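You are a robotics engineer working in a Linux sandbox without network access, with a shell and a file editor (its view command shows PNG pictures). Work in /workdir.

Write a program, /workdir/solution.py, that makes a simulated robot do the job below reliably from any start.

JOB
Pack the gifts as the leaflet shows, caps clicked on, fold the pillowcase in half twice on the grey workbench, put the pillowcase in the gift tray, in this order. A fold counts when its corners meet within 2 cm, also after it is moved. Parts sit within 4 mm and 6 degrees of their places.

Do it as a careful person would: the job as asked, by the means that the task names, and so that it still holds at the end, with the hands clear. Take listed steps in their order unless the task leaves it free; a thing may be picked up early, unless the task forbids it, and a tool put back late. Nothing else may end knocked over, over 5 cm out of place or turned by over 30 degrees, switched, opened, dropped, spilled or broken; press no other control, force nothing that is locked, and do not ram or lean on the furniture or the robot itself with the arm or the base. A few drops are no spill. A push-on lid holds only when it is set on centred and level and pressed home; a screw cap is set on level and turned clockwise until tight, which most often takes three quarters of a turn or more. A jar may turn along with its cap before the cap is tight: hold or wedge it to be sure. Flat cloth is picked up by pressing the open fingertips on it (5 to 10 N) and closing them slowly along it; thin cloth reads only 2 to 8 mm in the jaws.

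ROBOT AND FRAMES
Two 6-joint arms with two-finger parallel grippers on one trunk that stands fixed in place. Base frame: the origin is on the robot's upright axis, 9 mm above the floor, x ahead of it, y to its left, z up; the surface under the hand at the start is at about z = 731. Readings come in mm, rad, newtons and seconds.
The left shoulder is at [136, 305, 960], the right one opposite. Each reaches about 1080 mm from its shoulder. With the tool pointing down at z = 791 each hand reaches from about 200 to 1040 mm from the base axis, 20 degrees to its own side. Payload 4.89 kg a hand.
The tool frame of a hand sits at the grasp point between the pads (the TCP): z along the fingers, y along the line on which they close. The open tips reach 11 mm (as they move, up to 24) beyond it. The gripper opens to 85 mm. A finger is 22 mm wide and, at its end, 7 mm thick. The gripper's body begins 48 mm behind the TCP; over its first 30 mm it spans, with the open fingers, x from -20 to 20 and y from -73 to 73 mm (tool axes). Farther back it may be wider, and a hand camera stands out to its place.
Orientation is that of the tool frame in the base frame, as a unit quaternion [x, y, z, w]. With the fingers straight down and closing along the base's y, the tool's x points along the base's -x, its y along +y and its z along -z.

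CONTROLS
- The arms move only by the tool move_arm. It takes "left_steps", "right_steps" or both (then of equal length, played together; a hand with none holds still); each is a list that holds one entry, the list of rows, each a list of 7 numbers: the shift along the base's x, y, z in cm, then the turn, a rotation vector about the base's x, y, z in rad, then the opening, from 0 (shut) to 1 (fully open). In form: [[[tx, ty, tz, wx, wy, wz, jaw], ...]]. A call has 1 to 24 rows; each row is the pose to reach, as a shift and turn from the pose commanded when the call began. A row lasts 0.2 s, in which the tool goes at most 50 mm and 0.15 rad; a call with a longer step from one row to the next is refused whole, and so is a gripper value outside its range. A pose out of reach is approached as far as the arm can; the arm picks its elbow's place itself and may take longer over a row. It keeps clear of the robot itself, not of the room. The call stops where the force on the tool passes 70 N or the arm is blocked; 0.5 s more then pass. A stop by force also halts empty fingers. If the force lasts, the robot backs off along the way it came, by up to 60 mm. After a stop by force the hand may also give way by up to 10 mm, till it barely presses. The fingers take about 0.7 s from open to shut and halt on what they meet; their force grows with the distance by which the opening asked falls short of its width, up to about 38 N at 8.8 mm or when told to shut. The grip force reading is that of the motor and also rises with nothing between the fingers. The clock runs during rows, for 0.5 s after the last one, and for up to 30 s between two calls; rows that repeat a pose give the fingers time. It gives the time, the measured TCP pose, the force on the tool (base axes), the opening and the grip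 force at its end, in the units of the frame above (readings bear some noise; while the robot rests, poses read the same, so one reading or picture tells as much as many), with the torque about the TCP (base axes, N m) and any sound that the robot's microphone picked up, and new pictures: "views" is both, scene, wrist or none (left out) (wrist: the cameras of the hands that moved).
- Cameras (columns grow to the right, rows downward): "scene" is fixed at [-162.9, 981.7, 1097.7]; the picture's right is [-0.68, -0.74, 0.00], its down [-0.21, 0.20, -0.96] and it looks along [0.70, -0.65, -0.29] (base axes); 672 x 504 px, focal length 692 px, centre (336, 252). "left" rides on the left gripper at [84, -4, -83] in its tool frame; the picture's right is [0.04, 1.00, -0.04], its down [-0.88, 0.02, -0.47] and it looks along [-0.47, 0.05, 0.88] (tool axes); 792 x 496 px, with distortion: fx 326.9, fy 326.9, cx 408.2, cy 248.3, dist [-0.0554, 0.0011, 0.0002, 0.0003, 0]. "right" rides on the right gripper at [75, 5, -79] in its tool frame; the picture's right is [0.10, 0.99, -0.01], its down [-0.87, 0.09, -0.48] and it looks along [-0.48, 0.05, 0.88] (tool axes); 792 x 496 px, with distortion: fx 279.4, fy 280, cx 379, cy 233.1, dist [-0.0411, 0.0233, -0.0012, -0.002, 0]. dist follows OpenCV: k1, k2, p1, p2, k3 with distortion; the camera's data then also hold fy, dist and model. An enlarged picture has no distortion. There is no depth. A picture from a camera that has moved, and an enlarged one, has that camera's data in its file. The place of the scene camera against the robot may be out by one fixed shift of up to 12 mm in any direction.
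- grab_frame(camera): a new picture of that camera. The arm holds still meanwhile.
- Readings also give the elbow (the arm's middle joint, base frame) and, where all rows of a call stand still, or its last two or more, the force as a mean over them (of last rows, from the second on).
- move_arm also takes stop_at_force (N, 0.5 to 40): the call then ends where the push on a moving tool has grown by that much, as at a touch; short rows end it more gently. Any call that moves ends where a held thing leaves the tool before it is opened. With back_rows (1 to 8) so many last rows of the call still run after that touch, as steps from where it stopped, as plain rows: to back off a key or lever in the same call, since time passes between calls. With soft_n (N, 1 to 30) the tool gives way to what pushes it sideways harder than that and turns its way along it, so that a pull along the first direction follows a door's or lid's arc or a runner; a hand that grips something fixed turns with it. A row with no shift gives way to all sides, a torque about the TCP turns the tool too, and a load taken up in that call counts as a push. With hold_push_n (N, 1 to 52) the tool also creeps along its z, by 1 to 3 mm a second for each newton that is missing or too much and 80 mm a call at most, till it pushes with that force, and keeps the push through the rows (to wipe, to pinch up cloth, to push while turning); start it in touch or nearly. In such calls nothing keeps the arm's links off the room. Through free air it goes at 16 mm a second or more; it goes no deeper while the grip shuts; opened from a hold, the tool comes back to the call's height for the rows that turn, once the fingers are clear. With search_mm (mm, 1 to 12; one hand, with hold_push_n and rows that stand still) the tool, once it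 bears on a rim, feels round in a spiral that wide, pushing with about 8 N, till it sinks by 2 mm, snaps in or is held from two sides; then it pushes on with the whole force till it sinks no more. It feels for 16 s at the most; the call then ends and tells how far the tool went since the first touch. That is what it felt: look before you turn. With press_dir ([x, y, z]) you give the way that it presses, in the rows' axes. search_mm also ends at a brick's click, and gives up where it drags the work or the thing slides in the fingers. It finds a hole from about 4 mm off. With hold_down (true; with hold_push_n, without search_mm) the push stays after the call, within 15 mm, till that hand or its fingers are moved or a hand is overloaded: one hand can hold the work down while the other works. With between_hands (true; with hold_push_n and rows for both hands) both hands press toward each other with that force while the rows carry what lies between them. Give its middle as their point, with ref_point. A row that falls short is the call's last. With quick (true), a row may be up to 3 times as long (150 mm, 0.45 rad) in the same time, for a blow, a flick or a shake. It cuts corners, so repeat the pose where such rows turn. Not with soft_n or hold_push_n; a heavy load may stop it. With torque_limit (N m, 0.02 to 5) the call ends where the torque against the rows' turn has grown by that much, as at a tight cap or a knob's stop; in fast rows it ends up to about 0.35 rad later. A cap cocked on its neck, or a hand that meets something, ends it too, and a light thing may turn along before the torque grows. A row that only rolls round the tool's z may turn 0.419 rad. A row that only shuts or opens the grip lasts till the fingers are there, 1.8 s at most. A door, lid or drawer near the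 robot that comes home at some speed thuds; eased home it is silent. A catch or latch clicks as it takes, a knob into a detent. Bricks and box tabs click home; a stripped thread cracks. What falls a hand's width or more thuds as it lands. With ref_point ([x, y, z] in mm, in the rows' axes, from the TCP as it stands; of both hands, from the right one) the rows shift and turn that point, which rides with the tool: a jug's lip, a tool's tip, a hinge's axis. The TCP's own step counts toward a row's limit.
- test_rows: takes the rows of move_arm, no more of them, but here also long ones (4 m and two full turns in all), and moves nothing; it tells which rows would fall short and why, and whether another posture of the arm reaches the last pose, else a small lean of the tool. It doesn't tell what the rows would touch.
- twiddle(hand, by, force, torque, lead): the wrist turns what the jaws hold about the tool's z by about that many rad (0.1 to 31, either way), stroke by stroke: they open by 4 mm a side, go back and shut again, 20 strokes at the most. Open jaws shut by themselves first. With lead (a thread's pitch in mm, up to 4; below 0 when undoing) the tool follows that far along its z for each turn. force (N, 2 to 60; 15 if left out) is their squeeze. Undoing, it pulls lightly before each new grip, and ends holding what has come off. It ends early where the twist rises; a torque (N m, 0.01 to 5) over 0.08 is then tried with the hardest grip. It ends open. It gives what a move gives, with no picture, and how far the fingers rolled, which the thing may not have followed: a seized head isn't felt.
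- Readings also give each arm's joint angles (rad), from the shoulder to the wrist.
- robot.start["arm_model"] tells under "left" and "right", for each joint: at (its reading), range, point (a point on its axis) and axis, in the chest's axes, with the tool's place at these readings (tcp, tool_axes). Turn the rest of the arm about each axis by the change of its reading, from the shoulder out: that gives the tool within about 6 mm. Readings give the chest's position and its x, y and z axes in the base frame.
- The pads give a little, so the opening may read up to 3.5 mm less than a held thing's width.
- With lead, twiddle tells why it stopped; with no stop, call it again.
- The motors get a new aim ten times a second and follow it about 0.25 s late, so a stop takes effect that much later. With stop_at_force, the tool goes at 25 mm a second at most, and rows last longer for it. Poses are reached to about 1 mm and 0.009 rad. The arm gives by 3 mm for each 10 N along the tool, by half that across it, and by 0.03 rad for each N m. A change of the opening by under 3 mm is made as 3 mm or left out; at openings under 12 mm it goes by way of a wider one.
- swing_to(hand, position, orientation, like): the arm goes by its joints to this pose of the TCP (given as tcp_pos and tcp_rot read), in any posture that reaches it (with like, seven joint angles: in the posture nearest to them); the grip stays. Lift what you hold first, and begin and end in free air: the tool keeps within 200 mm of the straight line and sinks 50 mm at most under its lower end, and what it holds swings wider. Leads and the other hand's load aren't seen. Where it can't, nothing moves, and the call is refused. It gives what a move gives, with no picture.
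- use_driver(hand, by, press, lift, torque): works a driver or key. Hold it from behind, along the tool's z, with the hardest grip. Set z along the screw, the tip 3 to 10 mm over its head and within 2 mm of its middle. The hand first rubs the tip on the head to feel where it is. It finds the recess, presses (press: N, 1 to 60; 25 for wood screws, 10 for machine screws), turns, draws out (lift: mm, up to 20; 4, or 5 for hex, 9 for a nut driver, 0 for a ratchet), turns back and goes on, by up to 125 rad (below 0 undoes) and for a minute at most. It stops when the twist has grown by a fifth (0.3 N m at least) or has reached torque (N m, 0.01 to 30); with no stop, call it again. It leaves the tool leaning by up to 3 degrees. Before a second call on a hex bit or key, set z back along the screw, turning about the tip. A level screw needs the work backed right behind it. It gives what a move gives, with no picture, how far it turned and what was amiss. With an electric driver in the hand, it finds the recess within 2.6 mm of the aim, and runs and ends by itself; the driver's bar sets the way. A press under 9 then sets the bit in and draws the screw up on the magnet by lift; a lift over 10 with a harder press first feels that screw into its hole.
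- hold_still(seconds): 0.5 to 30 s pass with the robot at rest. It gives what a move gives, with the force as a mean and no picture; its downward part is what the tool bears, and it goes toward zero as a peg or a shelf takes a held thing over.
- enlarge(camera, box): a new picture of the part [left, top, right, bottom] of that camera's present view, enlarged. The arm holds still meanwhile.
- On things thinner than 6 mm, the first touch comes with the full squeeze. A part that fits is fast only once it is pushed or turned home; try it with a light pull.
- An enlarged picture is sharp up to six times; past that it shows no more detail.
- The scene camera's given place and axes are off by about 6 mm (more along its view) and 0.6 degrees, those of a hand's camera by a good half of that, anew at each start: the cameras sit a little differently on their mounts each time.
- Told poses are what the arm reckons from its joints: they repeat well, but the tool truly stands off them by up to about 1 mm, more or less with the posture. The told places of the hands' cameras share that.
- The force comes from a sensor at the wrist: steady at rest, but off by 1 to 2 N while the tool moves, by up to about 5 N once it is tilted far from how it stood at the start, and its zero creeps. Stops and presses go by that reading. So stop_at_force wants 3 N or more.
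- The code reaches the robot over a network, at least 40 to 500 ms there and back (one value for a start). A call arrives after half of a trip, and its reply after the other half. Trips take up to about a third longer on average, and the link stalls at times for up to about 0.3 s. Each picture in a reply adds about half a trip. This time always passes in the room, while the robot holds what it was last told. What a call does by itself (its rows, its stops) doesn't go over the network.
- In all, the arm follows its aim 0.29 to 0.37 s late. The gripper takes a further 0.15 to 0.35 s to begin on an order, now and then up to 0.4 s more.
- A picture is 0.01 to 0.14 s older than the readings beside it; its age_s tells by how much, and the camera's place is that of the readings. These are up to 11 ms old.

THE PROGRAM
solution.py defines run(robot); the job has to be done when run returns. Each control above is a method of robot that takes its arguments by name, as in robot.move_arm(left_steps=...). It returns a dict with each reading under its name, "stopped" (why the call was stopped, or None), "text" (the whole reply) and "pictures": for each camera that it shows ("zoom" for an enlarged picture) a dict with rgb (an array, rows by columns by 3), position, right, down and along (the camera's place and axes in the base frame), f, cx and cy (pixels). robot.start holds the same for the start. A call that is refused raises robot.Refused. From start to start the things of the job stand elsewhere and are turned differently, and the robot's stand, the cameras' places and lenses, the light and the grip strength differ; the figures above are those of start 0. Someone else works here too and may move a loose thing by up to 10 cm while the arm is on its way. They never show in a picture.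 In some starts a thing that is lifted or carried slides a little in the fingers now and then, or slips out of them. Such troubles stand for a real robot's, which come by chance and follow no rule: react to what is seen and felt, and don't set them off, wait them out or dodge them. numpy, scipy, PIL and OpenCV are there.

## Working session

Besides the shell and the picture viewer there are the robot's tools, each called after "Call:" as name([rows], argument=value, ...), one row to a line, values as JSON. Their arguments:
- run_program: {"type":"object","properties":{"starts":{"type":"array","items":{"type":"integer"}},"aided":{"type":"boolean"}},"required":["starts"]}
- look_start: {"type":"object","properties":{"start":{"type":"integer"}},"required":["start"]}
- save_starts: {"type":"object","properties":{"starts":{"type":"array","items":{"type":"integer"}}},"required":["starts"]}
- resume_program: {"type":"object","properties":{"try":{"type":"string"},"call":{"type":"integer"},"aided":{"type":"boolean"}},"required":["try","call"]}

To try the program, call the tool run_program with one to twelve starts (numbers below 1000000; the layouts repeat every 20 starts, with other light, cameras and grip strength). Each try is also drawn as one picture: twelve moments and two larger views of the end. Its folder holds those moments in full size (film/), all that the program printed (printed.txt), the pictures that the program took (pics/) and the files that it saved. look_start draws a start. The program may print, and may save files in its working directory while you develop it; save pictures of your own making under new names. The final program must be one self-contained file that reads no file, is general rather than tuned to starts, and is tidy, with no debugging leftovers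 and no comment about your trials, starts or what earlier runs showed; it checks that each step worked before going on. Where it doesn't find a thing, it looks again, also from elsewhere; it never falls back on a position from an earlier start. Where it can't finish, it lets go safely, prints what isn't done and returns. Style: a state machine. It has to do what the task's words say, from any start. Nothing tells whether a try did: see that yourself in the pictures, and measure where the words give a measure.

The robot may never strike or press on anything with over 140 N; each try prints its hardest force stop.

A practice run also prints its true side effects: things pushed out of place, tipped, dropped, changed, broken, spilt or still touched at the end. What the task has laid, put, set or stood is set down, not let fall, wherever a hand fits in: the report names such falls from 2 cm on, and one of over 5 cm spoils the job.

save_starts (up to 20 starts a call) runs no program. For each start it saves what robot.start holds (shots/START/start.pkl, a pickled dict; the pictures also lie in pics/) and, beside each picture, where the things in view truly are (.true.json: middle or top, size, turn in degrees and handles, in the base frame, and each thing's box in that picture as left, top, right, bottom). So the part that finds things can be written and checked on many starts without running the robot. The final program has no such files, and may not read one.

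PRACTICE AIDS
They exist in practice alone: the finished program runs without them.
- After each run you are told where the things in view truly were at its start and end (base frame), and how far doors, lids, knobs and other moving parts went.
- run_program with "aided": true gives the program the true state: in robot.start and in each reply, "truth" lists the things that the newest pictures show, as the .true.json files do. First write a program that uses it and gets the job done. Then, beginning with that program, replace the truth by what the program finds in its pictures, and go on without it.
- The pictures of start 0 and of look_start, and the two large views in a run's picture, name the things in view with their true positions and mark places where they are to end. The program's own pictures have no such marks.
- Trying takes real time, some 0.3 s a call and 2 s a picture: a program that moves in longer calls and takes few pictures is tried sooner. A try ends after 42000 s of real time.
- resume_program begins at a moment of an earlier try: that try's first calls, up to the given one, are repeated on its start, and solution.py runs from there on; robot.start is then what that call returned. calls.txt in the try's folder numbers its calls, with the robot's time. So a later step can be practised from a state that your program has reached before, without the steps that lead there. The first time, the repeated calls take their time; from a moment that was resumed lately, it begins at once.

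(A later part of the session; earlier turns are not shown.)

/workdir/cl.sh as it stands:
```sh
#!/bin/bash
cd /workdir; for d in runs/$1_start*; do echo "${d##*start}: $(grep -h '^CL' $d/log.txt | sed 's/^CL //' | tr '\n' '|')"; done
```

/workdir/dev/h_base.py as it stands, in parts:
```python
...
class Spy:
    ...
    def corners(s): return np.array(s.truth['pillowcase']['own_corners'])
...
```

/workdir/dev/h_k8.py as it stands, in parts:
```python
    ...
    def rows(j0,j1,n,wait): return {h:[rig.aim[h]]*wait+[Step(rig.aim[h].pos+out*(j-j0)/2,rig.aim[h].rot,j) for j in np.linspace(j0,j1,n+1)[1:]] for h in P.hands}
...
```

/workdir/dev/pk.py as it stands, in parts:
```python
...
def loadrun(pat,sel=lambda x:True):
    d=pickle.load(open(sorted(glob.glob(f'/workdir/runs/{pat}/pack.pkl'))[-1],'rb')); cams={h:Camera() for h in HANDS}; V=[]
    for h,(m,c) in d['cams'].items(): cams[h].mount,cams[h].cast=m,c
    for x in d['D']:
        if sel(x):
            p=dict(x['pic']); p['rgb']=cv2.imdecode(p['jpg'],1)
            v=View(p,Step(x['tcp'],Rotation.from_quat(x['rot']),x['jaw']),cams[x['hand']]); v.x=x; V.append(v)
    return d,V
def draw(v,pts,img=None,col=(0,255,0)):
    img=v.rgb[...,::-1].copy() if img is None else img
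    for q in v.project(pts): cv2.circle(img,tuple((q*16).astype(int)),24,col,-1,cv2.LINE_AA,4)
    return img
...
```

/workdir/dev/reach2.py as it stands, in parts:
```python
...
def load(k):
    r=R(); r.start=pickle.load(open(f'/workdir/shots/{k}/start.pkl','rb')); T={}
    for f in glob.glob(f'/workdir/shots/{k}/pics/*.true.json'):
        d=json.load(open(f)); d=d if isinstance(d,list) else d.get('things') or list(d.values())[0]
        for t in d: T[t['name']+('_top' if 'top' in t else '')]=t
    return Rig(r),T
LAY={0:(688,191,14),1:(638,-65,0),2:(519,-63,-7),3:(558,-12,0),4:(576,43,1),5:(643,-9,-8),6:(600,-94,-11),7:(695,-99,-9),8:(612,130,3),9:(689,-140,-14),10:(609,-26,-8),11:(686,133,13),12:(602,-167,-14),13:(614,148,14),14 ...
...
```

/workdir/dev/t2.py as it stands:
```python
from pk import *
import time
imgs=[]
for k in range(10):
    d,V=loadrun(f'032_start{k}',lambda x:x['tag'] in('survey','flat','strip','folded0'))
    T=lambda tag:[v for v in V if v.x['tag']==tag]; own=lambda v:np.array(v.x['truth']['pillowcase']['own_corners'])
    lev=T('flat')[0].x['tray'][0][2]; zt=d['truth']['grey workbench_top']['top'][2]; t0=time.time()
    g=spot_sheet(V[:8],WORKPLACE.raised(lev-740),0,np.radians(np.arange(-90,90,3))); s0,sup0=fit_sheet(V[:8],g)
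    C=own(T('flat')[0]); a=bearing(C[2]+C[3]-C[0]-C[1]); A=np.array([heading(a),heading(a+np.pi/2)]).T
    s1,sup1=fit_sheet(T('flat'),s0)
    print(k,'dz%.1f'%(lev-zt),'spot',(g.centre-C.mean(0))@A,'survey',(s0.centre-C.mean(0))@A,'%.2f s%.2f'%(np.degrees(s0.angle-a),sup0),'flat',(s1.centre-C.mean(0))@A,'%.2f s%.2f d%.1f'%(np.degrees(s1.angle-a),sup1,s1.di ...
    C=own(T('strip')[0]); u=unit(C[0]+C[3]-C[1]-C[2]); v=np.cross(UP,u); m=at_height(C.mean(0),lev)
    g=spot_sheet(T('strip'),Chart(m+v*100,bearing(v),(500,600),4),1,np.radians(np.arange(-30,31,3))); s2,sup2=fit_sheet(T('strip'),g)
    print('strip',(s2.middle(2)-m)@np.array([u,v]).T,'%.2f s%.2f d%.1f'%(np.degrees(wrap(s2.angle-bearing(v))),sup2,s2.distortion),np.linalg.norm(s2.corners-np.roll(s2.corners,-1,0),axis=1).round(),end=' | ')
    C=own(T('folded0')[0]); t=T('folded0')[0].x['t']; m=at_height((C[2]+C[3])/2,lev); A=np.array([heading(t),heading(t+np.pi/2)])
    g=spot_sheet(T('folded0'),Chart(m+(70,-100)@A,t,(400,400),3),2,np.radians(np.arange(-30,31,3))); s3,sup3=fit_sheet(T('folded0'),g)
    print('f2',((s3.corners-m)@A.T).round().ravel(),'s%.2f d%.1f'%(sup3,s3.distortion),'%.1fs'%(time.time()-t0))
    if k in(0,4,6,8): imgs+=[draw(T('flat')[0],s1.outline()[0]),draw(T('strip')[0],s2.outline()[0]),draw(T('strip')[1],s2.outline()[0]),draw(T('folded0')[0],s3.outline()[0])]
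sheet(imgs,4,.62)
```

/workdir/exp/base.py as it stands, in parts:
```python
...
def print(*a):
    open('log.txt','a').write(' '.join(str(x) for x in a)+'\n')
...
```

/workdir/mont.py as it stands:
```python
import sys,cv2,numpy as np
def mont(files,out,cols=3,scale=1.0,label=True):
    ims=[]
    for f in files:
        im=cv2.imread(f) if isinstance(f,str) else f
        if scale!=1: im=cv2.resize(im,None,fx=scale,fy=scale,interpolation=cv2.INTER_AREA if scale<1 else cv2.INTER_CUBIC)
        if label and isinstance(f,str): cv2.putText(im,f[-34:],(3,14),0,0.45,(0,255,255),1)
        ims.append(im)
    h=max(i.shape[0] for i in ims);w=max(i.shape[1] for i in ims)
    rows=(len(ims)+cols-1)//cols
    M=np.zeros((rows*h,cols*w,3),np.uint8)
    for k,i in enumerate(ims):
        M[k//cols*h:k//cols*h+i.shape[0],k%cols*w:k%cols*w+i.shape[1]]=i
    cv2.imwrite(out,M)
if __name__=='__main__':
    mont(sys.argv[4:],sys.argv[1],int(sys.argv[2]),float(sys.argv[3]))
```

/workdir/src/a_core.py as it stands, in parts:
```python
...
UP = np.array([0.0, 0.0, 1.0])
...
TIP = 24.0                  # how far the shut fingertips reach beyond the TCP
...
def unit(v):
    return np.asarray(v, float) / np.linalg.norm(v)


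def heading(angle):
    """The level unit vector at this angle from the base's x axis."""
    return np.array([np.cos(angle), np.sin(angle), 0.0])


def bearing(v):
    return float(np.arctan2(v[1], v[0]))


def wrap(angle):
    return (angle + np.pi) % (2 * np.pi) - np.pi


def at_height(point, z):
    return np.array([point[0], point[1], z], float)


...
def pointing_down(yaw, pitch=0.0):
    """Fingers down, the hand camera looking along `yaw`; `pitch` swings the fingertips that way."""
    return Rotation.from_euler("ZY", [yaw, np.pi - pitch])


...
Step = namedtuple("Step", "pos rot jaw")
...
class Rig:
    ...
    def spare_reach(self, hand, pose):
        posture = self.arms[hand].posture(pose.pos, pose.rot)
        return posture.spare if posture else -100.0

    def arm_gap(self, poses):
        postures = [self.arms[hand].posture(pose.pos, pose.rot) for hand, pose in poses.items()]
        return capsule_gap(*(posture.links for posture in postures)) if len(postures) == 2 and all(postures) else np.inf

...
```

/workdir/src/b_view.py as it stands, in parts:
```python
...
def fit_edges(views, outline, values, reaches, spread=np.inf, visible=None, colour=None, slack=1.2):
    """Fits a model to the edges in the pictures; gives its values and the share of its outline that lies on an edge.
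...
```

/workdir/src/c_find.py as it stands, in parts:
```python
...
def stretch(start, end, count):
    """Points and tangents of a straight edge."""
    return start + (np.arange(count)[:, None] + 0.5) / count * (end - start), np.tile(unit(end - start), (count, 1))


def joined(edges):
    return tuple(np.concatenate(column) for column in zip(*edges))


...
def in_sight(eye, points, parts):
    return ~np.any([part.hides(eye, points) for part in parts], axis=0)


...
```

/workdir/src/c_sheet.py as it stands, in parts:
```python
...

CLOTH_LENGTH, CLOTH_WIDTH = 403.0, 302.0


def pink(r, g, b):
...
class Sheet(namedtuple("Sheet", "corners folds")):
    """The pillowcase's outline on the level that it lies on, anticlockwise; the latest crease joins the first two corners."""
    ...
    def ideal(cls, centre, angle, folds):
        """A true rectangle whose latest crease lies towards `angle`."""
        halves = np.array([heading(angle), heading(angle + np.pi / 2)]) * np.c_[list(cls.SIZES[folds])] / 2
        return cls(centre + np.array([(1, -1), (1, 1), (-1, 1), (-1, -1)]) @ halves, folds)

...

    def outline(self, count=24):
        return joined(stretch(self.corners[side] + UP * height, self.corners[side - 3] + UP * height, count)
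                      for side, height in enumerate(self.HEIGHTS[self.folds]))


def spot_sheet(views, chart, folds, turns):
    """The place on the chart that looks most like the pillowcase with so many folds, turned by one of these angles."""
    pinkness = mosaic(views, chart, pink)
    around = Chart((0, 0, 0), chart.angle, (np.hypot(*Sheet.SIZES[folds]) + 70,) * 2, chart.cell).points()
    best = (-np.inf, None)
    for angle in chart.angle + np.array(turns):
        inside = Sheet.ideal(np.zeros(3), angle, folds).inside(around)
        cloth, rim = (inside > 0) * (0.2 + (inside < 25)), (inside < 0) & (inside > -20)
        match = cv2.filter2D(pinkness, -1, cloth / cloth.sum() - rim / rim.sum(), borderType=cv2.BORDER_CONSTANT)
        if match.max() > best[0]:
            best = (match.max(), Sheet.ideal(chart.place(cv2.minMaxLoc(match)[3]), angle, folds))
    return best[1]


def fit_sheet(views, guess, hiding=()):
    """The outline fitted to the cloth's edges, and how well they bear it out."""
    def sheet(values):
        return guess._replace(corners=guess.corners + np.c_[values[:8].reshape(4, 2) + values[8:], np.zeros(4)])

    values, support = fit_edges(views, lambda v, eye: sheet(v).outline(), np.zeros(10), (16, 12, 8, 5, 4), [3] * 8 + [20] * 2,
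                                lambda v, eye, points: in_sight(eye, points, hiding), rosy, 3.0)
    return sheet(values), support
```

View /workdir/v/a.jpg

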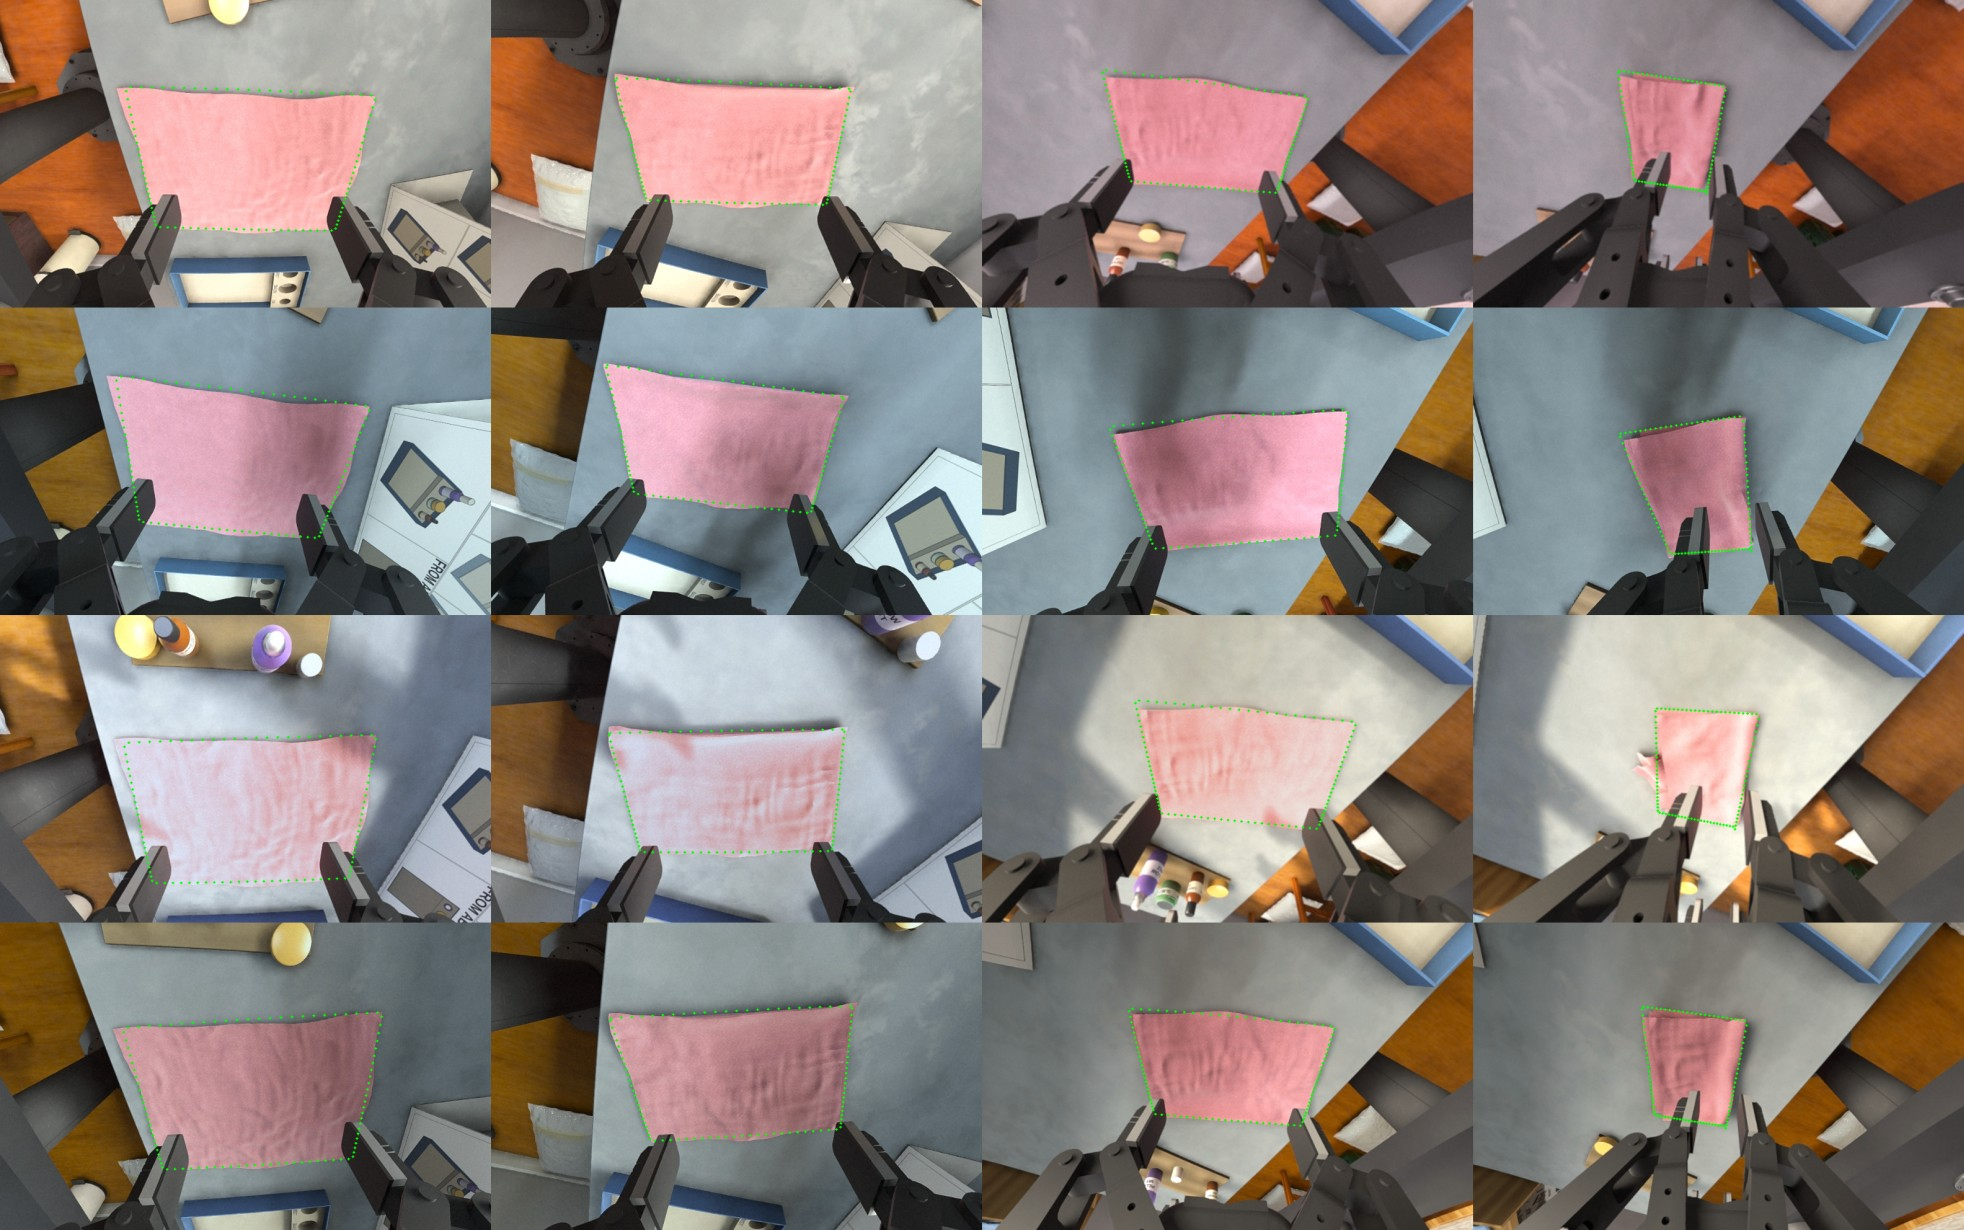

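```bash
cd /workdir && python3 - <<'E'
import re
s=open('src/c_sheet.py').read()
a=s.index("    def outline(self, count=24):"); b=s.index("def spot_sheet")
s=s[:a]+'''    def outline(self, bulges=np.zeros((4, BENDS))):
        """Points and tangents of the edges, each of which bulges at even intervals."""
        shares = np.linspace(0, 1, BENDS + 2)[:, None]
        edges = []
        for side, height in enumerate(self.HEIGHTS[self.folds]):
            along = self.corners[side - 3] - self.corners[side]
            nodes = self.corners[side] + UP * height + shares * along + np.pad(bulges[side], 1)[:, None] * unit(np.cross(along, UP))
            edges += [stretch(start, end, 6) for start, end in zip(nodes, nodes[1:])]
        return joined(edges)


'''+s[b:]
a=s.index("def fit_sheet")
s=s[:a]+'''def fit_sheet(views, guess, hiding=()):
    """The outline fitted to the cloth's edges, and how well they bear it out."""
    def sheet(values):
        return guess._replace(corners=guess.corners + np.c_[values[:2] + values[2:10].reshape(4, 2), np.zeros(4)])

    spread = np.repeat([20.0, 3.0, 1.5], [2, 8, 4 * BENDS])
    values, support = fit_edges(views, lambda v, eye: sheet(v).outline(v[10:].reshape(4, BENDS)), 0 * spread, (16, 12, 8, 6, 4, 3),
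                                spread, lambda v, eye, points: in_sight(eye, points, hiding), rosy, 2.0)
    fit_sheet.last = sheet(values).outline(values[10:].reshape(4, BENDS))[0]
    return sheet(values), support
'''
s=s.replace("CLOTH_LENGTH, CLOTH_WIDTH = 403.0, 302.0\n","CLOTH_LENGTH, CLOTH_WIDTH = 403.0, 302.0\nBENDS = 4\n")
open('src/c_sheet.py','w').write(s)
t=open('dev/t2.py').read()
t=t.replace("s1,sup1=fit_sheet(T('flat'),s0)","s1,sup1=fit_sheet(T('flat'),s0); o1=fit_sheet.last").replace("s2,sup2=fit_sheet(T('strip'),g)","s2,sup2=fit_sheet(T('strip'),g); o2=fit_sheet.last").replace("s3,sup3=fit_sheet(T('folded0'),g)","s3,sup3=fit_sheet(T('folded0'),g); o3=fit_sheet.last")
t=t.replace("s1.outline()[0]","o1").replace("s2.outline()[0]","o2").replace("s3.outline()[0]","o3")
t=t.replace("np.degrees(wrap(s2.angle-bearing(v)))","np.degrees(wrap(bearing(s2.corners[3]-s2.corners[2])-bearing(u)))")
t=t.replace("sup1,s1.distortion),end","sup1,s1.distortion),np.linalg.norm(s1.corners-np.roll(s1.corners,-1,0),axis=1).round(),np.linalg.norm(C-np.roll(C,-1,0),axis=1).round(),end").replace("'spot',(g.centre-C.mean(0))@A,","")
open('dev/t2.py','w').write(t)
E
python3 dev/t2.py
```

```text
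0 dz-2.0 survey [ 5.9 -2.6] -0.53 s0.39 flat [ 4.2 -2.8] -0.24 s0.49 d4.2 [304. 404. 302. 409.] [302. 403. 301. 403.] | strip [-1.5 -6.3] -1.13 s0.67 d9.3 [309. 199. 312. 200.] | f2 [ 130. -214.  139.    0.  -19.    4.  -19. -202.] s0.82 d6.4 1.5s
1 dz-1.0 survey [ 3.4 -0.6] 0.04 s0.45 flat [ 4.1 -1.1] -0.21 s0.51 d4.9 [305. 405. 304. 410.] [302. 402. 302. 403.] | strip [-1.5 -5. ] -0.97 s0.68 d9.3 [309. 200. 313. 200.] | f2 [ 134. -209.  138.    2.  -31.    4.  -18. -204.] s0.72 d12.3 1.6s
2 dz-1.0 survey [ 3.2 -1.7] -0.00 s0.42 flat [ 3.9 -2.1] -0.07 s0.49 d4.9 [305. 404. 301. 410.] [302. 403. 301. 403.] | strip [-2.2 -5.1] -0.87 s0.64 d9.5 [310. 200. 313. 198.] | f2 [ 129. -218.  142.   -1.  -16.    4.  -18. -200.] s0.83 d8.3 1.6s
3 dz0.0 survey [ 2.6 -1.7] 0.06 s0.47 flat [ 4.9 -1. ] -0.07 s0.54 d2.9 [303. 404. 304. 407.] [302. 403. 301. 403.] | strip [-2.  -5.3] -0.92 s0.65 d7.8 [309. 197. 311. 200.] | f2 [ 132. -216.  142.    0.  -15.    7.  -19. -200.] s0.83 d8.0 1.6s
4 dz-0.3 survey [ 5.  -1.5] -0.15 s0.50 flat [4.3 0.5] -0.12 s0.51 d2.5 [303. 403. 302. 406.] [302. 402. 301. 403.] | strip [-0.8 -3.4] -0.61 s0.66 d9.9 [308. 202. 308. 200.] | f2 [ 148. -212.  142.   10.  -19.   -0.    7. -214.] s0.85 d12.1 1.6s
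5 dz-2.6 survey [ 4.8 -0.9] -0.08 s0.35 flat [ 4.6 -2.7] -0.14 s0.50 d4.1 [305. 406. 302. 410.] [301. 402. 301. 403.] | strip [-2.8 -6.5] -1.66 s0.60 d9.8 [310. 195. 313. 202.] | f2 [ 141. -199.  144.   11.  -19.    0.   -2. -196.] s0.91 d6.8 1.6s
6 dz-1.2 survey [ 4.5 -1.6] -0.13 s0.38 flat [ 5.5 -2.1] 0.16 s0.45 d4.7 [303. 402. 298. 411.] [301. 403. 301. 403.] | strip [-1.  -5.2] -0.36 s0.62 d7.8 [310. 196. 312. 197.] | f2 [ 130. -211.  146.    4.   -1.    4.  -23. -192.] s0.62 d7.9 1.6s
7 dz-1.2 survey [ 4.7 -0. ] -0.02 s0.43 flat [ 4.3 -0.9] -0.16 s0.49 d3.3 [302. 406. 301. 408.] [301. 403. 301. 403.] | strip [-1.2 -3. ] -0.40 s0.65 d10.0 [310. 199. 311. 195.] | f2 [ 153. -216.  144.   12.  -16.   -2.    5. -214.] s0.82 d13.1 1.5s
8 dz-1.5 survey [ 2.8 -3.2] -0.76 s0.48 flat [ 5. -2.] -0.33 s0.57 d3.6 [305. 403. 303. 407.] [301. 403. 301. 403.] | strip [-2.1 -5.3] -0.91 s0.70 d7.9 [308. 199. 311. 199.] | f2 [ 130. -215.  140.   -0.  -14.    6.  -17. -201.] s0.69 d7.7 1.5s
9 dz0.2 survey [ 4. -1.] -0.07 s0.48 flat [ 4.5 -0.4] -0.16 s0.51 d2.8 [303. 405. 303. 408.] [301. 403. 301. 403.] | strip [-1.6 -1.9] 0.17 s0.62 d9.5 [310. 201. 308. 193.] | f2 [ 151. -209.  144.   11.  -20.   -4.    2. -211.] s0.92 d10.1 1.5s
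```

```bash
cd /workdir && cat > dev/t3.py <<'E'
from pk import *
imgs=[]
for k in (0,4):
    d,V=loadrun(f'032_start{k}',lambda x:x['tag'] in('flat',))
    lev=V[0].x['tray'][0][2]; C=np.array(V[0].x['truth']['pillowcase']['own_corners']); a=bearing(C[2]+C[3]-C[0]-C[1])
    s,sup=fit_sheet(V,Sheet.ideal(at_height(C.mean(0),lev),a,0)); print(sup,s.centre-C.mean(0))
    for v in V: imgs.append(draw(v,C,draw(v,fit_sheet.last),(255,0,0)))
sheet(imgs,2,1.15)
E
python3 dev/t3.py
```

```text
0.49773193580293307 [ 4.8 -1.8 -3.2]
0.5234035964630659 [ 4.4  0.6 -1.5]
```

View /workdir/v/a.jpg

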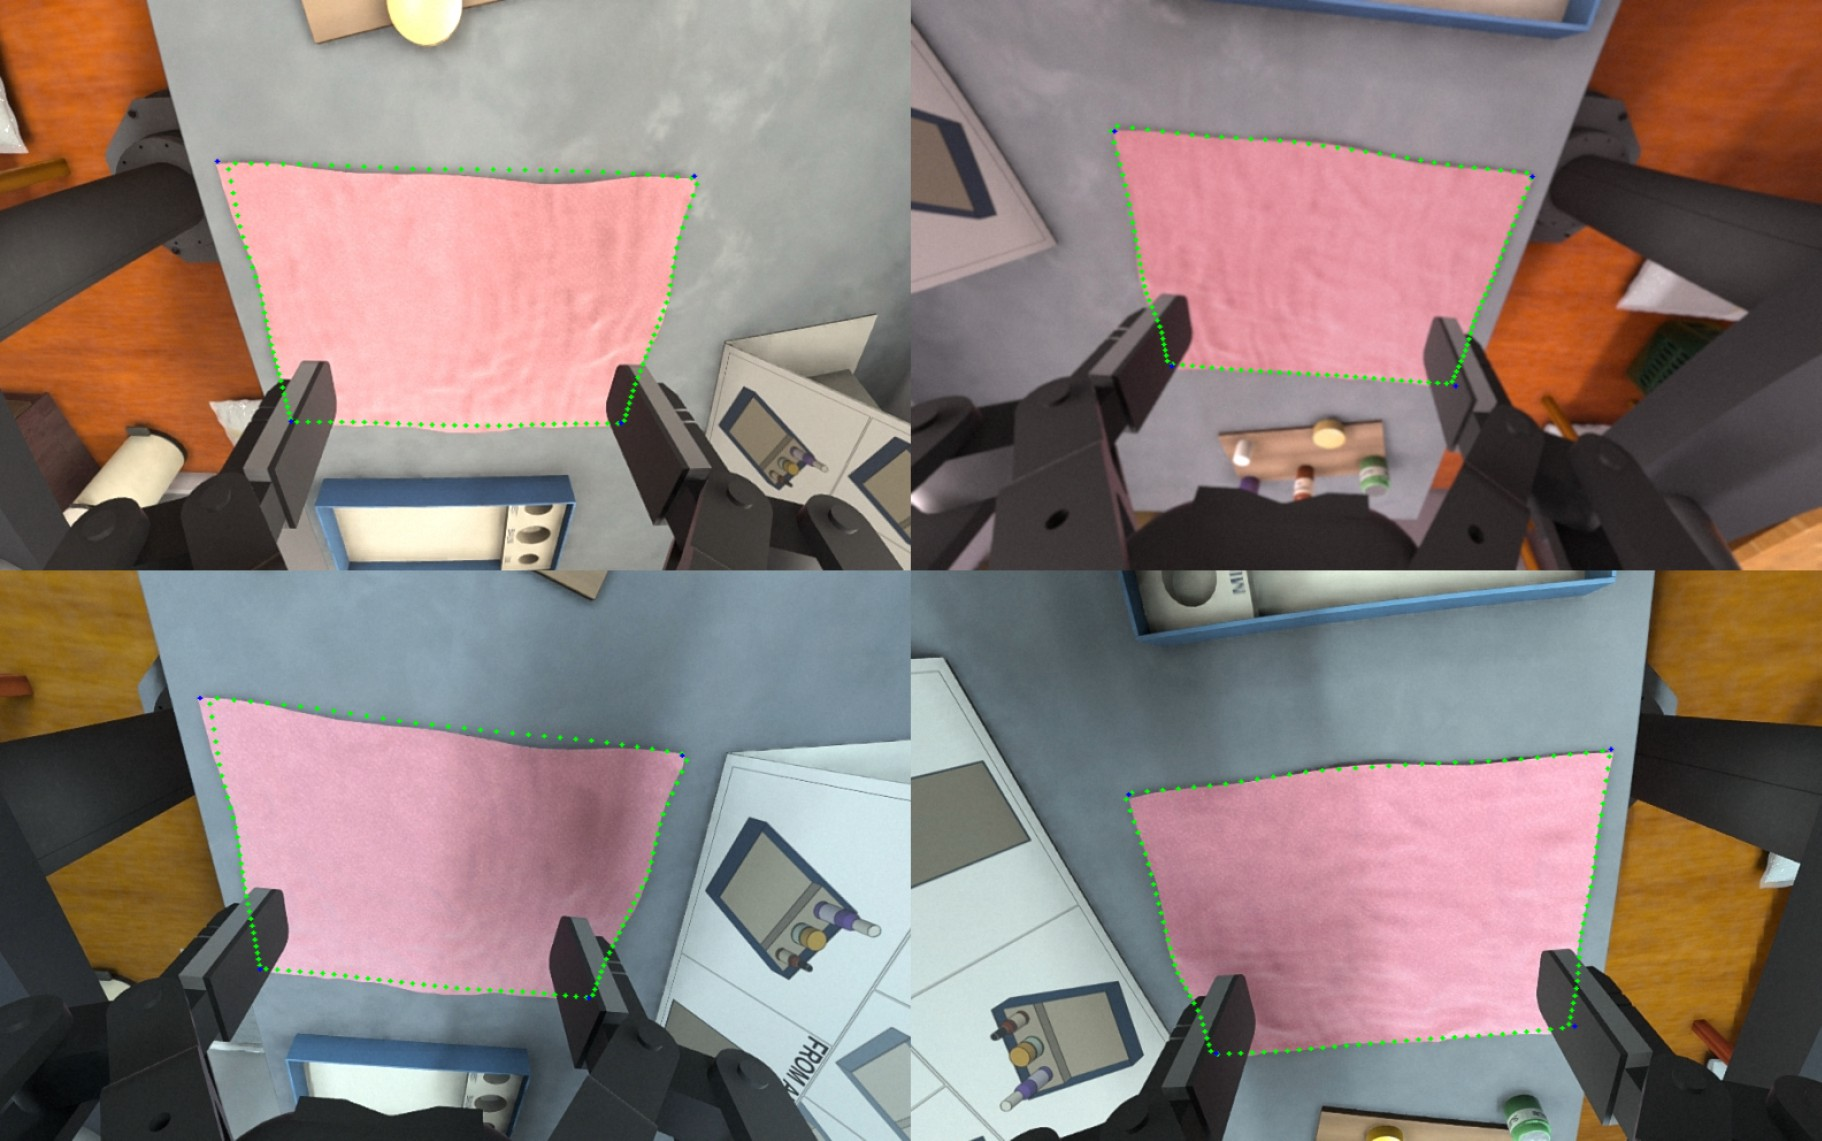

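```bash
cd /workdir && python3 - <<'E'
s=open('src/c_sheet.py').read()
a=s.index("    def outline(self, bulges"); b=s.index("def spot_sheet")
s=s[:a]+'''    def outline(self, count=24):
        return joined(stretch(self.corners[side] + UP * height, self.corners[side - 3] + UP * height, count)
                      for side, height in enumerate(self.HEIGHTS[self.folds]))

    def tips(self, flares, length=36.0):
        """The stubs of the edges next to the corners, each of which flares out by so much."""
        stubs = []
        for side, height in enumerate(self.HEIGHTS[self.folds]):
            start, end = self.corners[[side, side - 3]] + UP * height
            along = unit(end - start)
            first, last = np.outer(flares[2 * side:2 * side + 2], np.cross(along, UP))
            stubs += [stretch(start + along * 2, start + along * length + first, 10), stretch(end - along * length + last, end - along * 2, 10)]
        return joined(stubs)

    def shifted(self, shifts):
        return self._replace(corners=self.corners + np.c_[np.reshape(shifts, (4, 2)), np.zeros(4)])


'''+s[b:]
a=s.index("def fit_sheet")
s=s[:a]+'''def fit_sheet(views, guess, hiding=()):
    """The outline fitted to the cloth's edges, and how well they bear it out."""
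    def sheet(values):
        return guess.shifted(values[:8].reshape(4, 2) + values[8:])

    values, support = fit_edges(views, lambda v, eye: sheet(v).outline(), np.zeros(10), (16, 12, 8, 5, 5), [3] * 8 + [20] * 2,
                                lambda v, eye, points: in_sight(eye, points, hiding), rosy, 5.0)
    return sheet(values), support


def fit_corners(views, sheet, hiding=()):
    """The edges are wavy, so the corners are found best from the stubs next to them."""
    values, support = fit_edges(views, lambda v, eye: sheet.shifted(v[:8]).tips(v[8:]), np.zeros(16), (12, 9, 6, 4, 3, 2), [8] * 8 + [3] * 8,
                                lambda v, eye, points: in_sight(eye, points, hiding), rosy, 2.0)
    fit_sheet.last = sheet.shifted(values[:8]).tips(values[8:])[0]
    return sheet.shifted(values[:8]), support
'''
s=s.replace("BENDS = 4\n","")
open('src/c_sheet.py','w').write(s)
t=open('dev/t2.py').read()
t=t.replace("import time\n","import time\ndef both(V,g):\n    s,a=fit_sheet(V,g); s,b=fit_corners(V,s); return s,round(a*100)+b\n")
t=t.replace("=fit_sheet(T","=both(T").replace("=fit_sheet(V[:8]","=both(V[:8]").replace(",np.linalg.norm(C-np.roll(C,-1,0),axis=1).round()","")
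open('dev/t2.py','w').write(t)
E
python3 dev/t2.py
```

```text
0 dz-2.0 survey [ 4.6 -1.1] -0.36 s60.49 flat [ 0.7 -1.5] -0.03 s63.98 d5.9 [300. 411. 302. 411.] | strip [-1.4 -1.2] 0.24 s78.90 d8.9 [310. 203. 312. 195.] | f2 [ 129. -216.  139.    2.  -21.   -2.  -23. -203.] s84.83 d8.5 1.1s
1 dz-1.0 survey [2.1 0. ] -0.03 s65.60 flat [0.8 0.3] 0.02 s64.99 d5.9 [301. 412. 303. 411.] | strip [-1.3 -0.7] 0.09 s78.91 d10.1 [310. 205. 314. 196.] | f2 [ 132. -213.  139.    2.  -31.   -9.  -18. -204.] s74.78 d9.9 1.0s
2 dz-1.0 survey [1.4 2.8] 1.08 s58.49 flat [-0.1 -0.4] 0.11 s61.99 d6.5 [301. 412. 301. 411.] | strip [-2.  -0.3] 0.36 s77.96 d7.8 [311. 200. 314. 196.] | f2 [ 129. -219.  143.    2.  -18.   -4.  -17. -205.] s82.64 d10.7 1.0s
3 dz0.0 survey [1.3 2.2] 0.82 s62.55 flat [1.5 0.2] 0.07 s64.98 d5.2 [301. 411. 302. 409.] | strip [-1.9 -0.6] 0.29 s77.92 d9.1 [310. 205. 312. 195.] | f2 [ 130. -218.  142.    2.  -17.    8.  -19. -202.] s87.73 d9.8 1.1s
4 dz-0.3 survey [ 4.1 -0.2] 0.05 s58.63 flat [0.6 1.9] 0.08 s61.99 d4.5 [301. 410. 301. 407.] | strip [-0.7  0.8] 0.30 s81.97 d9.8 [312. 201. 308. 195.] | f2 [ 143. -212.  144.   11.  -19.   -7.    8. -218.] s83.79 d15.7 1.1s
5 dz-2.6 survey [ 3.7 -0.6] 0.15 s52.46 flat [ 0.5 -1.1] 0.07 s62.99 d7.2 [302. 415. 302. 411.] | strip [-2.8 -0.7] -0.16 s75.82 d9.5 [310. 205. 314. 196.] | f2 [ 140. -203.  144.   12.  -19.   -3.   -2. -192.] s95.88 d10.7 1.1s
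6 dz-1.2 survey [1.9 1.6] 0.43 s51.47 flat [2.  0.1] -0.04 s54.84 d5.4 [300. 411. 302. 411.] | strip [-0.9 -1.2] 0.39 s71.86 d8.5 [310. 203. 313. 194.] | f2 [ 130. -212.  146.    6.   -2.    4.  -20. -194.] s67.63 d9.3 1.1s
7 dz-1.2 survey [2.7 0.5] -0.01 s61.49 flat [0.9 0.4] -0.02 s60.99 d5.6 [299. 412. 301. 410.] | strip [-1.2  0.5] 0.24 s74.97 d10.0 [314. 200. 312. 193.] | f2 [ 153. -219.  144.   12.  -16.   -3.    4. -218.] s84.74 d14.7 1.0s
8 dz-1.5 survey [ 1.6 -3.6] -0.19 s66.64 flat [ 1.4 -0.4] 0.03 s65.98 d4.6 [301. 410. 303. 409.] | strip [-2.1 -1.1] 0.06 s80.89 d9.3 [310. 205. 312. 196.] | f2 [ 127. -218.  140.    1.  -15.    7.  -18. -200.] s70.69 d9.6 1.1s
9 dz0.2 survey [2.7 1.3] -0.44 s63.55 flat [1.1 0.9] 0.01 s63.96 d4.9 [300. 412. 302. 409.] | strip [-1.5  0.3] 0.17 s71.94 d7.8 [315. 200. 310. 198.] | f2 [ 151. -212.  145.   11.  -21.   -4.    1. -211.] s96.92 d11.6 1.1s
```

```bash
cd /workdir && cp -r src src_old && cat > dev/reach4.py <<'E'
from reach2 import *
def poses(places,point,angle,tilt):
    along=heading(angle+np.pi/2); out={}
    for h,(off,side,sp) in places.items():
        rot=Rotation.from_rotvec(along*tilt)*pointing_down(angle-side*np.pi/2,sp); out[h]=Step(point+along*off-rot.apply(UP*TIP),rot,0)
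    return out
print(' '*22,' '.join('%4d'%k for k in LAY))
for sr,sl in ((0,0),(0,.2),(.15,0),(-.15,.3)):
    pl={'right':(-22,1,sr),'left':(-165,-1,sl)}; rows={}
    for k,(x,y,a) in LAY.items():
        a=np.radians(a); c=np.array([x,y,735.]); A,L=heading(a),heading(a+np.pi/2); N=a+np.pi; tr=c-A*17-L*368
        def m(p,t):
            p=poses(pl,p,N,t); v=[rig.spare_reach(h,p[h]) for h in p]+[min(rig.arm_gap(p),99)]; i=np.argmin(v); return '%3d%s'%(max(v[i],-99),'rlg'[i])
        for n,p,t in (('grip',c-A*120-L*97+UP*10,.05),('beg',tr-L*97+A*50+UP*170,.5),('beg',tr-L*97+A*50+UP*170,.75),('end',tr-L*97-A*80+UP*19,.35),('end',tr-L*97-A*80+UP*19,.2),('lv',tr-L*97-A*90+UP*120,.35),('lv',tr-L*97-A*90+UP*120,.1)):
            rows.setdefault(f'{sr} {sl} {n} {t}',[]).append(m(p,t))
    for n,v in rows.items(): print('%-22s'%n,' '.join(v))
E
python3 dev/reach4.py
```

```text
                          0    1    2    3    4    5    6    7    8    9   10   11   12   13   14   15   16   17   18   19
0 0 grip 0.05           59g  59g  59g  59g  59g  59g  59g  59g  59g  59g  59g  59g  59g  59g  59g  59g  59g  59g  59g  59g
0 0 beg 0.5             56g -99l  30g  40g  51g  56g  25l -99l  58g -99l  52g  52g -99l  53g  54g  58g  56g  50g  43g  51g
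0 0 beg 0.75            57g  14l -99r  41g  52g  56g  40g -99l  58g -99l  52g  54g   3l  54g  55g  58g  46r  51g  43g  52g
0 0 end 0.35            54g  24g -99r  25g  42g  51g   3r  38g  57g  35l  24r  46g   3g  46g  49g  57g   7r  41g  27r  41g
0 0 end 0.2             55g  27g -99r  29g  44g  53g  29g  18l  57g  11l  44g  47g  15g  47g  50g  57g  45r  43g  32g  44g
0 0 lv 0.35             54g  23g -99r  23g  41g  48r -99r  37g  57g  32l  14r  46g -99r  45g  49g  49r -99r  40g  17r  40g
0 0 lv 0.1              55g   9l   3r  31g  45g  53g  30g -99l  57g -99l  45g  47g   0l  47g  50g  57g  53g  44g  34g  44g
0 0.2 grip 0.05         82g  82g  82g  82g  82g  82g  82g  82g  82g  82g  82g  82g  82g  82g  82g  82g  82g  82g  82g  82g
0 0.2 beg 0.5           82g  26l  42r  80g  82g  82g  62l   0l  82g -99l  82g  82g   9l  82g  82g  82g  82g  82g  82g  82g
0 0.2 beg 0.75          82g  51l -99r  74r  82g  82g  43r  30l  82g  21l  64r  82g  37l  82g  82g  82g  46r  82g  67r  82g
0 0.2 end 0.35          82g  64g -99r  34r  58r  57r   3r  78l  82g  70l  24r  82g   7r  82g  82g  59r   7r  82g  27r  82g
0 0.2 end 0.2           82g  67g -99r  69g  82g  82g  41r  57l  82g  48l  62r  82g  44r  82g  82g  82g  45r  82g  66r  82g
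0 0.2 lv 0.35           82g  63g -99r  24r  48r  48r -99r  77l  82g  67r  14r  82g -99r  82g  82g  49r -99r  81g  17r  81r
0 0.2 lv 0.1            82g  56l   3r  71g  82g  82g  57r  37l  82g  28l  79r  82g  43l  82g  82g  82g  61r  82g  74g  82g
0.15 0 grip 0.05        76g  76g  76g  76g  76g  76g  76g  76g  76g  76g  76g  76g  76g  76g  76g  76g  76g  76g  76g  76g
0.15 0 beg 0.5          76g -99l  48g  61g  74g  65l  25l -99l  76g -99l  68l  57l -99l  76g  67l  76g  76g  74g  64g  74g
0.15 0 beg 0.75         76g  14l -99r  61g  75g  76g  50r -99l  76g -99l  65r  76g   3l  76g  76g  76g  44r  75g  64g  75g
0.15 0 end 0.35         76g  45g -99r  42r  61r  55r  10r  40l  76g  35l  25r  70g   0g  69g  74g  53r   3r  63g  34r  62g
0.15 0 end 0.2          76g  30l -99r  49g  65g  73g  47r  18l  76g  11l  62r  72g  22l  71g  75g  76g  41r  65g  52g  65g
0.15 0 lv 0.35          76g  42l -99r  33r  51r  46r   0r  37l  76g  32l  15r  70g   4g  68g  73g  43r -99r  62g  24r  60g
0.15 0 lv 0.1           76g   9l  11r  51g  66g  75g  50g -99l  76g -99l  65g  72g   0l  72g  75g  76g  57r  67g  54g  66g
-0.15 0.3 grip 0.05     74g  74g  74g  74g  74g  74g  74g  74g  74g  74g  74g  74g  74g  74g  74g  74g  74g  74g  74g  74g
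-0.15 0.3 beg 0.5       74g  44l  42r  74g  74g  74g  74g  15l  74g   4l  74g  74g  25l  74g  74g  74g  74g  74g  74g  74g
-0.15 0.3 beg 0.75      74g  67l -99r  74r  74g  74g  45r  44l  74g  34l  71r  74g  42r  74g  74g  74g  57r  74g  69r  74g
-0.15 0.3 end 0.35      74g  60g -99r  33r  63r  66r   4r  74g  74g  73g  31r  74g   1r  74g  74g  72r  18r  74g  28r  74g
-0.15 0.3 end 0.2       74g  62g -99r  66g  74g  74g  42r  74l  74g  65l  68r  74g  39r  74g  74g  74g  55r  74g  66r  74g
-0.15 0.3 lv 0.35       74g  58g -99r  23r  53r  56r -99r  73g  74g  69r  21r  74g -99r  74g  74g  62r   9r  74g  18r  74g
-0.15 0.3 lv 0.1        74g  63g   1r  68g  74g  74g  58r  57l  74g  47l  74g  74g  54g  74g  74g  74g  70r  74g  71g  74g
```

```bash
cd /workdir && grep -H "left the t" runs/0[1-4]*/log.txt | sed -E 's/ T\[[^]]*\]//g; s/ F\[[^]]*\]//g; s/real=[0-9]+//; s/runs\///; s/\/log.txt//' | cut -c1-170 | tail -40; ls -d runs/0[1-4]* | wc -l
```

```text
014_start1048:[15] lift t=42.6  l:[558.7, 220.5, 787.0] o2.4 g29.7 r:[487.6, 95.0, 791.3] o1.9 g29.5 stopped in row 7 (right hand): the held thing left the tool; the comm
014_start1068:[15] lift t=41.3  l:[576.3, 224.3, 781.7] o0.3 g0.0 r:[482.8, 105.7, 787.8] o2.6 g12.4 stopped in row 6 (left hand): the held thing left the tool; the comma
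014_start1168:[14] pinch t=37.3  l:[710.3, 237.4, 774.3] o2.7 g5.2 r:[524.7, 194.2, 775.1] o0.0 g33.0 stopped in row 8 (right hand): the held thing left the tool; the com
016_start1148:[17] STOP t=47.6  l:[551.7, 224.6, 819.2] o0.4 g6.3 r:[609.6, 70.1, 817.9] o0.0 g16.2 stopped in row 3 (left hand): the held thing left the tool; the comman
022_start1028:  [59] t=122.6  {'hold_push_n': 8} r:[505.9, 31.6, 772.3] o37.6 g0.0 stopped in row 6 (right hand): the held thing left the tool; the commanded pose is now 
026_start2000:  [28] t=70.0   l:[502.2, 488.8, 916.0] o26.4 g1.7 stopped in row 4 (left hand): the held thing left the tool; the commanded pose is now the measured one {'
026_start2008:  [28] t=70.5   l:[416.0, 510.8, 933.5] o4.8 g2.4 stopped in row 5 (left hand): the held thing left the tool; the commanded pose is now the measured one {'s
027_start2020:  [30] t=49.8  {'views': 'wrist'} l:[499.6, 510.7, 917.4] o28.8 g1.6 stopped in row 4 (left hand): the held thing left the tool; the commanded pose is now t
027_start2020:  [69] t=113.9   l:[500.0, 480.0, 923.7] o0.0 g22.0 stopped in row 4 (left hand): the held thing left the tool; the commanded pose is now the measured one {
027_start2040:  [39] t=64.7   l:[556.0, 495.8, 857.2] o22.9 g1.6 stopped in row 7 (left hand): the held thing left the tool; the commanded pose is now the measured one {'
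028_start2000:  [23] t=39.6   r:[684.4, -15.6, 913.0] o0.0 g21.9 row 4 (right hand): the held thing left the tool; the commanded pose is now the 
029_start2000:  [99] t=212.5   r:[555.3, -38.9, 884.8] o35.5 g1.7 row 3 (right hand): the held thing left the tool; the commanded pose is now the 
029_start2016:  [109] t=245.0   r:[548.0, -265.8, 901.0] o5.9 g1.4 row 6 (right hand): the held thing left the tool; the commanded pose is now the {'heard': 'thud'}
029_start2016:  [155] t=329.5   r:[500.6, 291.5, 884.7] o0.0 g20.5 row 1 (right hand): the held thing left the tool; the commanded pose is now the 
030_start2002:  [72] t=170.1   l:[450.5, 226.0, 803.0] o0.0 g27.4 row 6 (left hand): the held thing left the tool; the commanded pose is now the  
030_start2013:  [77] t=182.3   l:[378.0, 437.1, 824.9] o40.2 g1.7 row 2 (left hand): the held thing left the tool; the commanded pose is now the  
030_start2013:  [111] t=348.1   r:[744.9, -150.8, 892.9] o24.2 g1.8 row 9 (right hand): the held thing left the tool; the commanded pose is now the {'heard': 'thud'}
030_start2019:  [97] t=248.7   r:[701.5, -287.7, 877.5] o0.0 g26.8 row 12 (right hand): the held thing left the tool; the commanded pose is now th {'heard': 'thud'}
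031_start2002:  [185] t=392.6   r:[613.3, 64.6, 895.2] o0.0 g34.6 row 6 (right hand): the held thing left the tool; the commanded pose is now the {'heard': 'thud'}
031_start2005:  [177] t=353.8   l:[661.3, 267.2, 826.2] o0.0 g19.2 row 6 (left hand): the held thing left the tool; the commanded pose is now the  
031_start2008:  [195] t=413.6   l:[553.6, 286.8, 841.9] o0.0 g22.6 row 6 (left hand): the held thing left the tool; the commanded pose is now the  
031_start2009:  [193] t=424.7   r:[768.7, -445.3, 911.3] o0.0 g29.9 row 18 (right hand): the held thing left the tool; the commanded pose is now th {'heard': 'thud'}
031_start2018:  [84] t=200.8   r:[364.9, 326.6, 925.7] o36.1 g2.2 row 4 (right hand): the held thing left the tool; the commanded pose is now the 
031_start2019:  [44] t=116.0   l:[539.4, 437.0, 831.1] o0.0 g23.3 row 2 (left hand): the held thing left the tool; the commanded pose is now the  
031_start2019:  [45] t=117.3   l:[539.3, 436.7, 868.2] o0.0 g26.1 row 3 (left hand): the held thing left the tool; the commanded pose is now the  
031_start2019:  [100] t=235.5   l:[421.8, 134.4, 821.8] o0.0 g26.0 row 8 (left hand): the held thing left the tool; the commanded pose is now the  
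036_start10:  [25] t=75.3   r:[384.6, 9.6, 773.4] o3.7 g32.9 row 12 (right hand): the held thing left the tool; the commanded pose is now th {"right joints allow a turn a
036_start12:  [25] t=77.1   r:[398.3, -9.6, 769.6] o4.0 g17.9 row 12 (right hand): the held thing left the tool; the commanded pose is now th {"right joints allow a turn 
036_start16:  [25] t=78.3   r:[374.1, 10.3, 780.7] o13.2 g6.0 row 12 (right hand): the held thing left the tool; the commanded pose is now th {"right joints allow a turn 
036_start3:  [25] t=83.9   r:[328.0, -9.7, 767.5] o12.2 g2.1 row 12 (right hand): the held thing left the tool; the commanded pose is now th {"right joints allow a turn a
036_start6:  [25] t=89.8   r:[380.3, 10.8, 761.0] o3.6 g27.4 row 12 (right hand): the held thing left the tool; the commanded pose is now th {"right joints allow a turn a
037_start0:  [36] t=106.0   r:[507.5, -7.0, 759.8] o52.6 g4.1 row 3 (right hand): the held thing left the tool; the commanded pose is now the 
037_start0:  [37] t=108.1   r:[488.6, -10.5, 755.6] o3.9 g38.0 row 2 (right hand): the held thing left the tool; the commanded pose is now the 
039_start1:  [45] t=115.8   l:[414.2, 29.2, 798.1] o0.0 g31.7 r:[415.4, -117.5, 798.3] o0.0 g29.1 row 3 (left hand): the held thing left the tool; the commanded pose is n
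040_start4:  [55] t=135.2   l:[396.9, 111.3, 810.9] o0.0 g32.3 r:[386.2, -32.1, 803.8] o0.0 g31.9 row 3 (left hand): the held thing left the tool; the commanded pose is n
268
```

```bash
cd /workdir && cat > dev/moved.py <<'E'
import pickle,glob,sys,numpy as np
np.set_printoptions(precision=0,suppress=True)
for f in sorted(sum((glob.glob(f'/workdir/runs/{p}*/pack.pkl') for p in sys.argv[1:]),[])):
    try: D=pickle.load(open(f,'rb'))['D']
    except Exception: continue
    out=[]; last={}
    for x in D:
        for n,t in x['truth'].items():
            if 'centre' not in t or n=='pillowcase' and 'own_corners' not in t: continue
            c=np.array(t['centre'])
            if n in last and np.linalg.norm((c-last[n][0])[:2])>12 and n!=x.get('kind'): out.append(f"{n}@{x['tag']}/{x.get('kind')} {c-last[n][0]} yaw{t.get('yaw',0)-last[n][1]:.0f}")
            last[n]=c,t.get('yaw',0)
    if out: print(f.split('/')[-2],'; '.join(out)[:260])
E
python3 dev/moved.py 02 03 04 | grep -v "pillowcase@" | head -40
```

```text
029_start2016 terminal thumb nut@CHECK_PART/lavender oil bottle [12. 69.  0.] yaw0; terminal thumb nut@TAKE_PART/sleep balm jar [-12. -69.   0.] yaw0; terminal thumb nut@CHECK_PART/sleep balm jar [12. 69.  0.] yaw0; terminal thumb nut@CHECK_PART/pillow mist bottle [-12. -69
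030_start2007 terminal thumb nut@CHECK_PART/sleep balm jar [10. 64.  0.] yaw0; terminal thumb nut@CHECK_PART/pillow mist bottle [-10. -64.   0.] yaw0
030_start2017 terminal thumb nut@CHECK_PART/lavender oil bottle [-9. 68.  0.] yaw0; terminal thumb nut@SEAT_PART/sleep balm jar [  9. -68.   0.] yaw0; terminal thumb nut@CHECK_PART/sleep balm jar [-9. 68.  0.] yaw0; terminal thumb nut@TAKE_PART/pillow mist bottle [  9. -68.
031_start2009 terminal thumb nut@CHECK_PART/pillow mist bottle [-17. -66.   0.] yaw0
```

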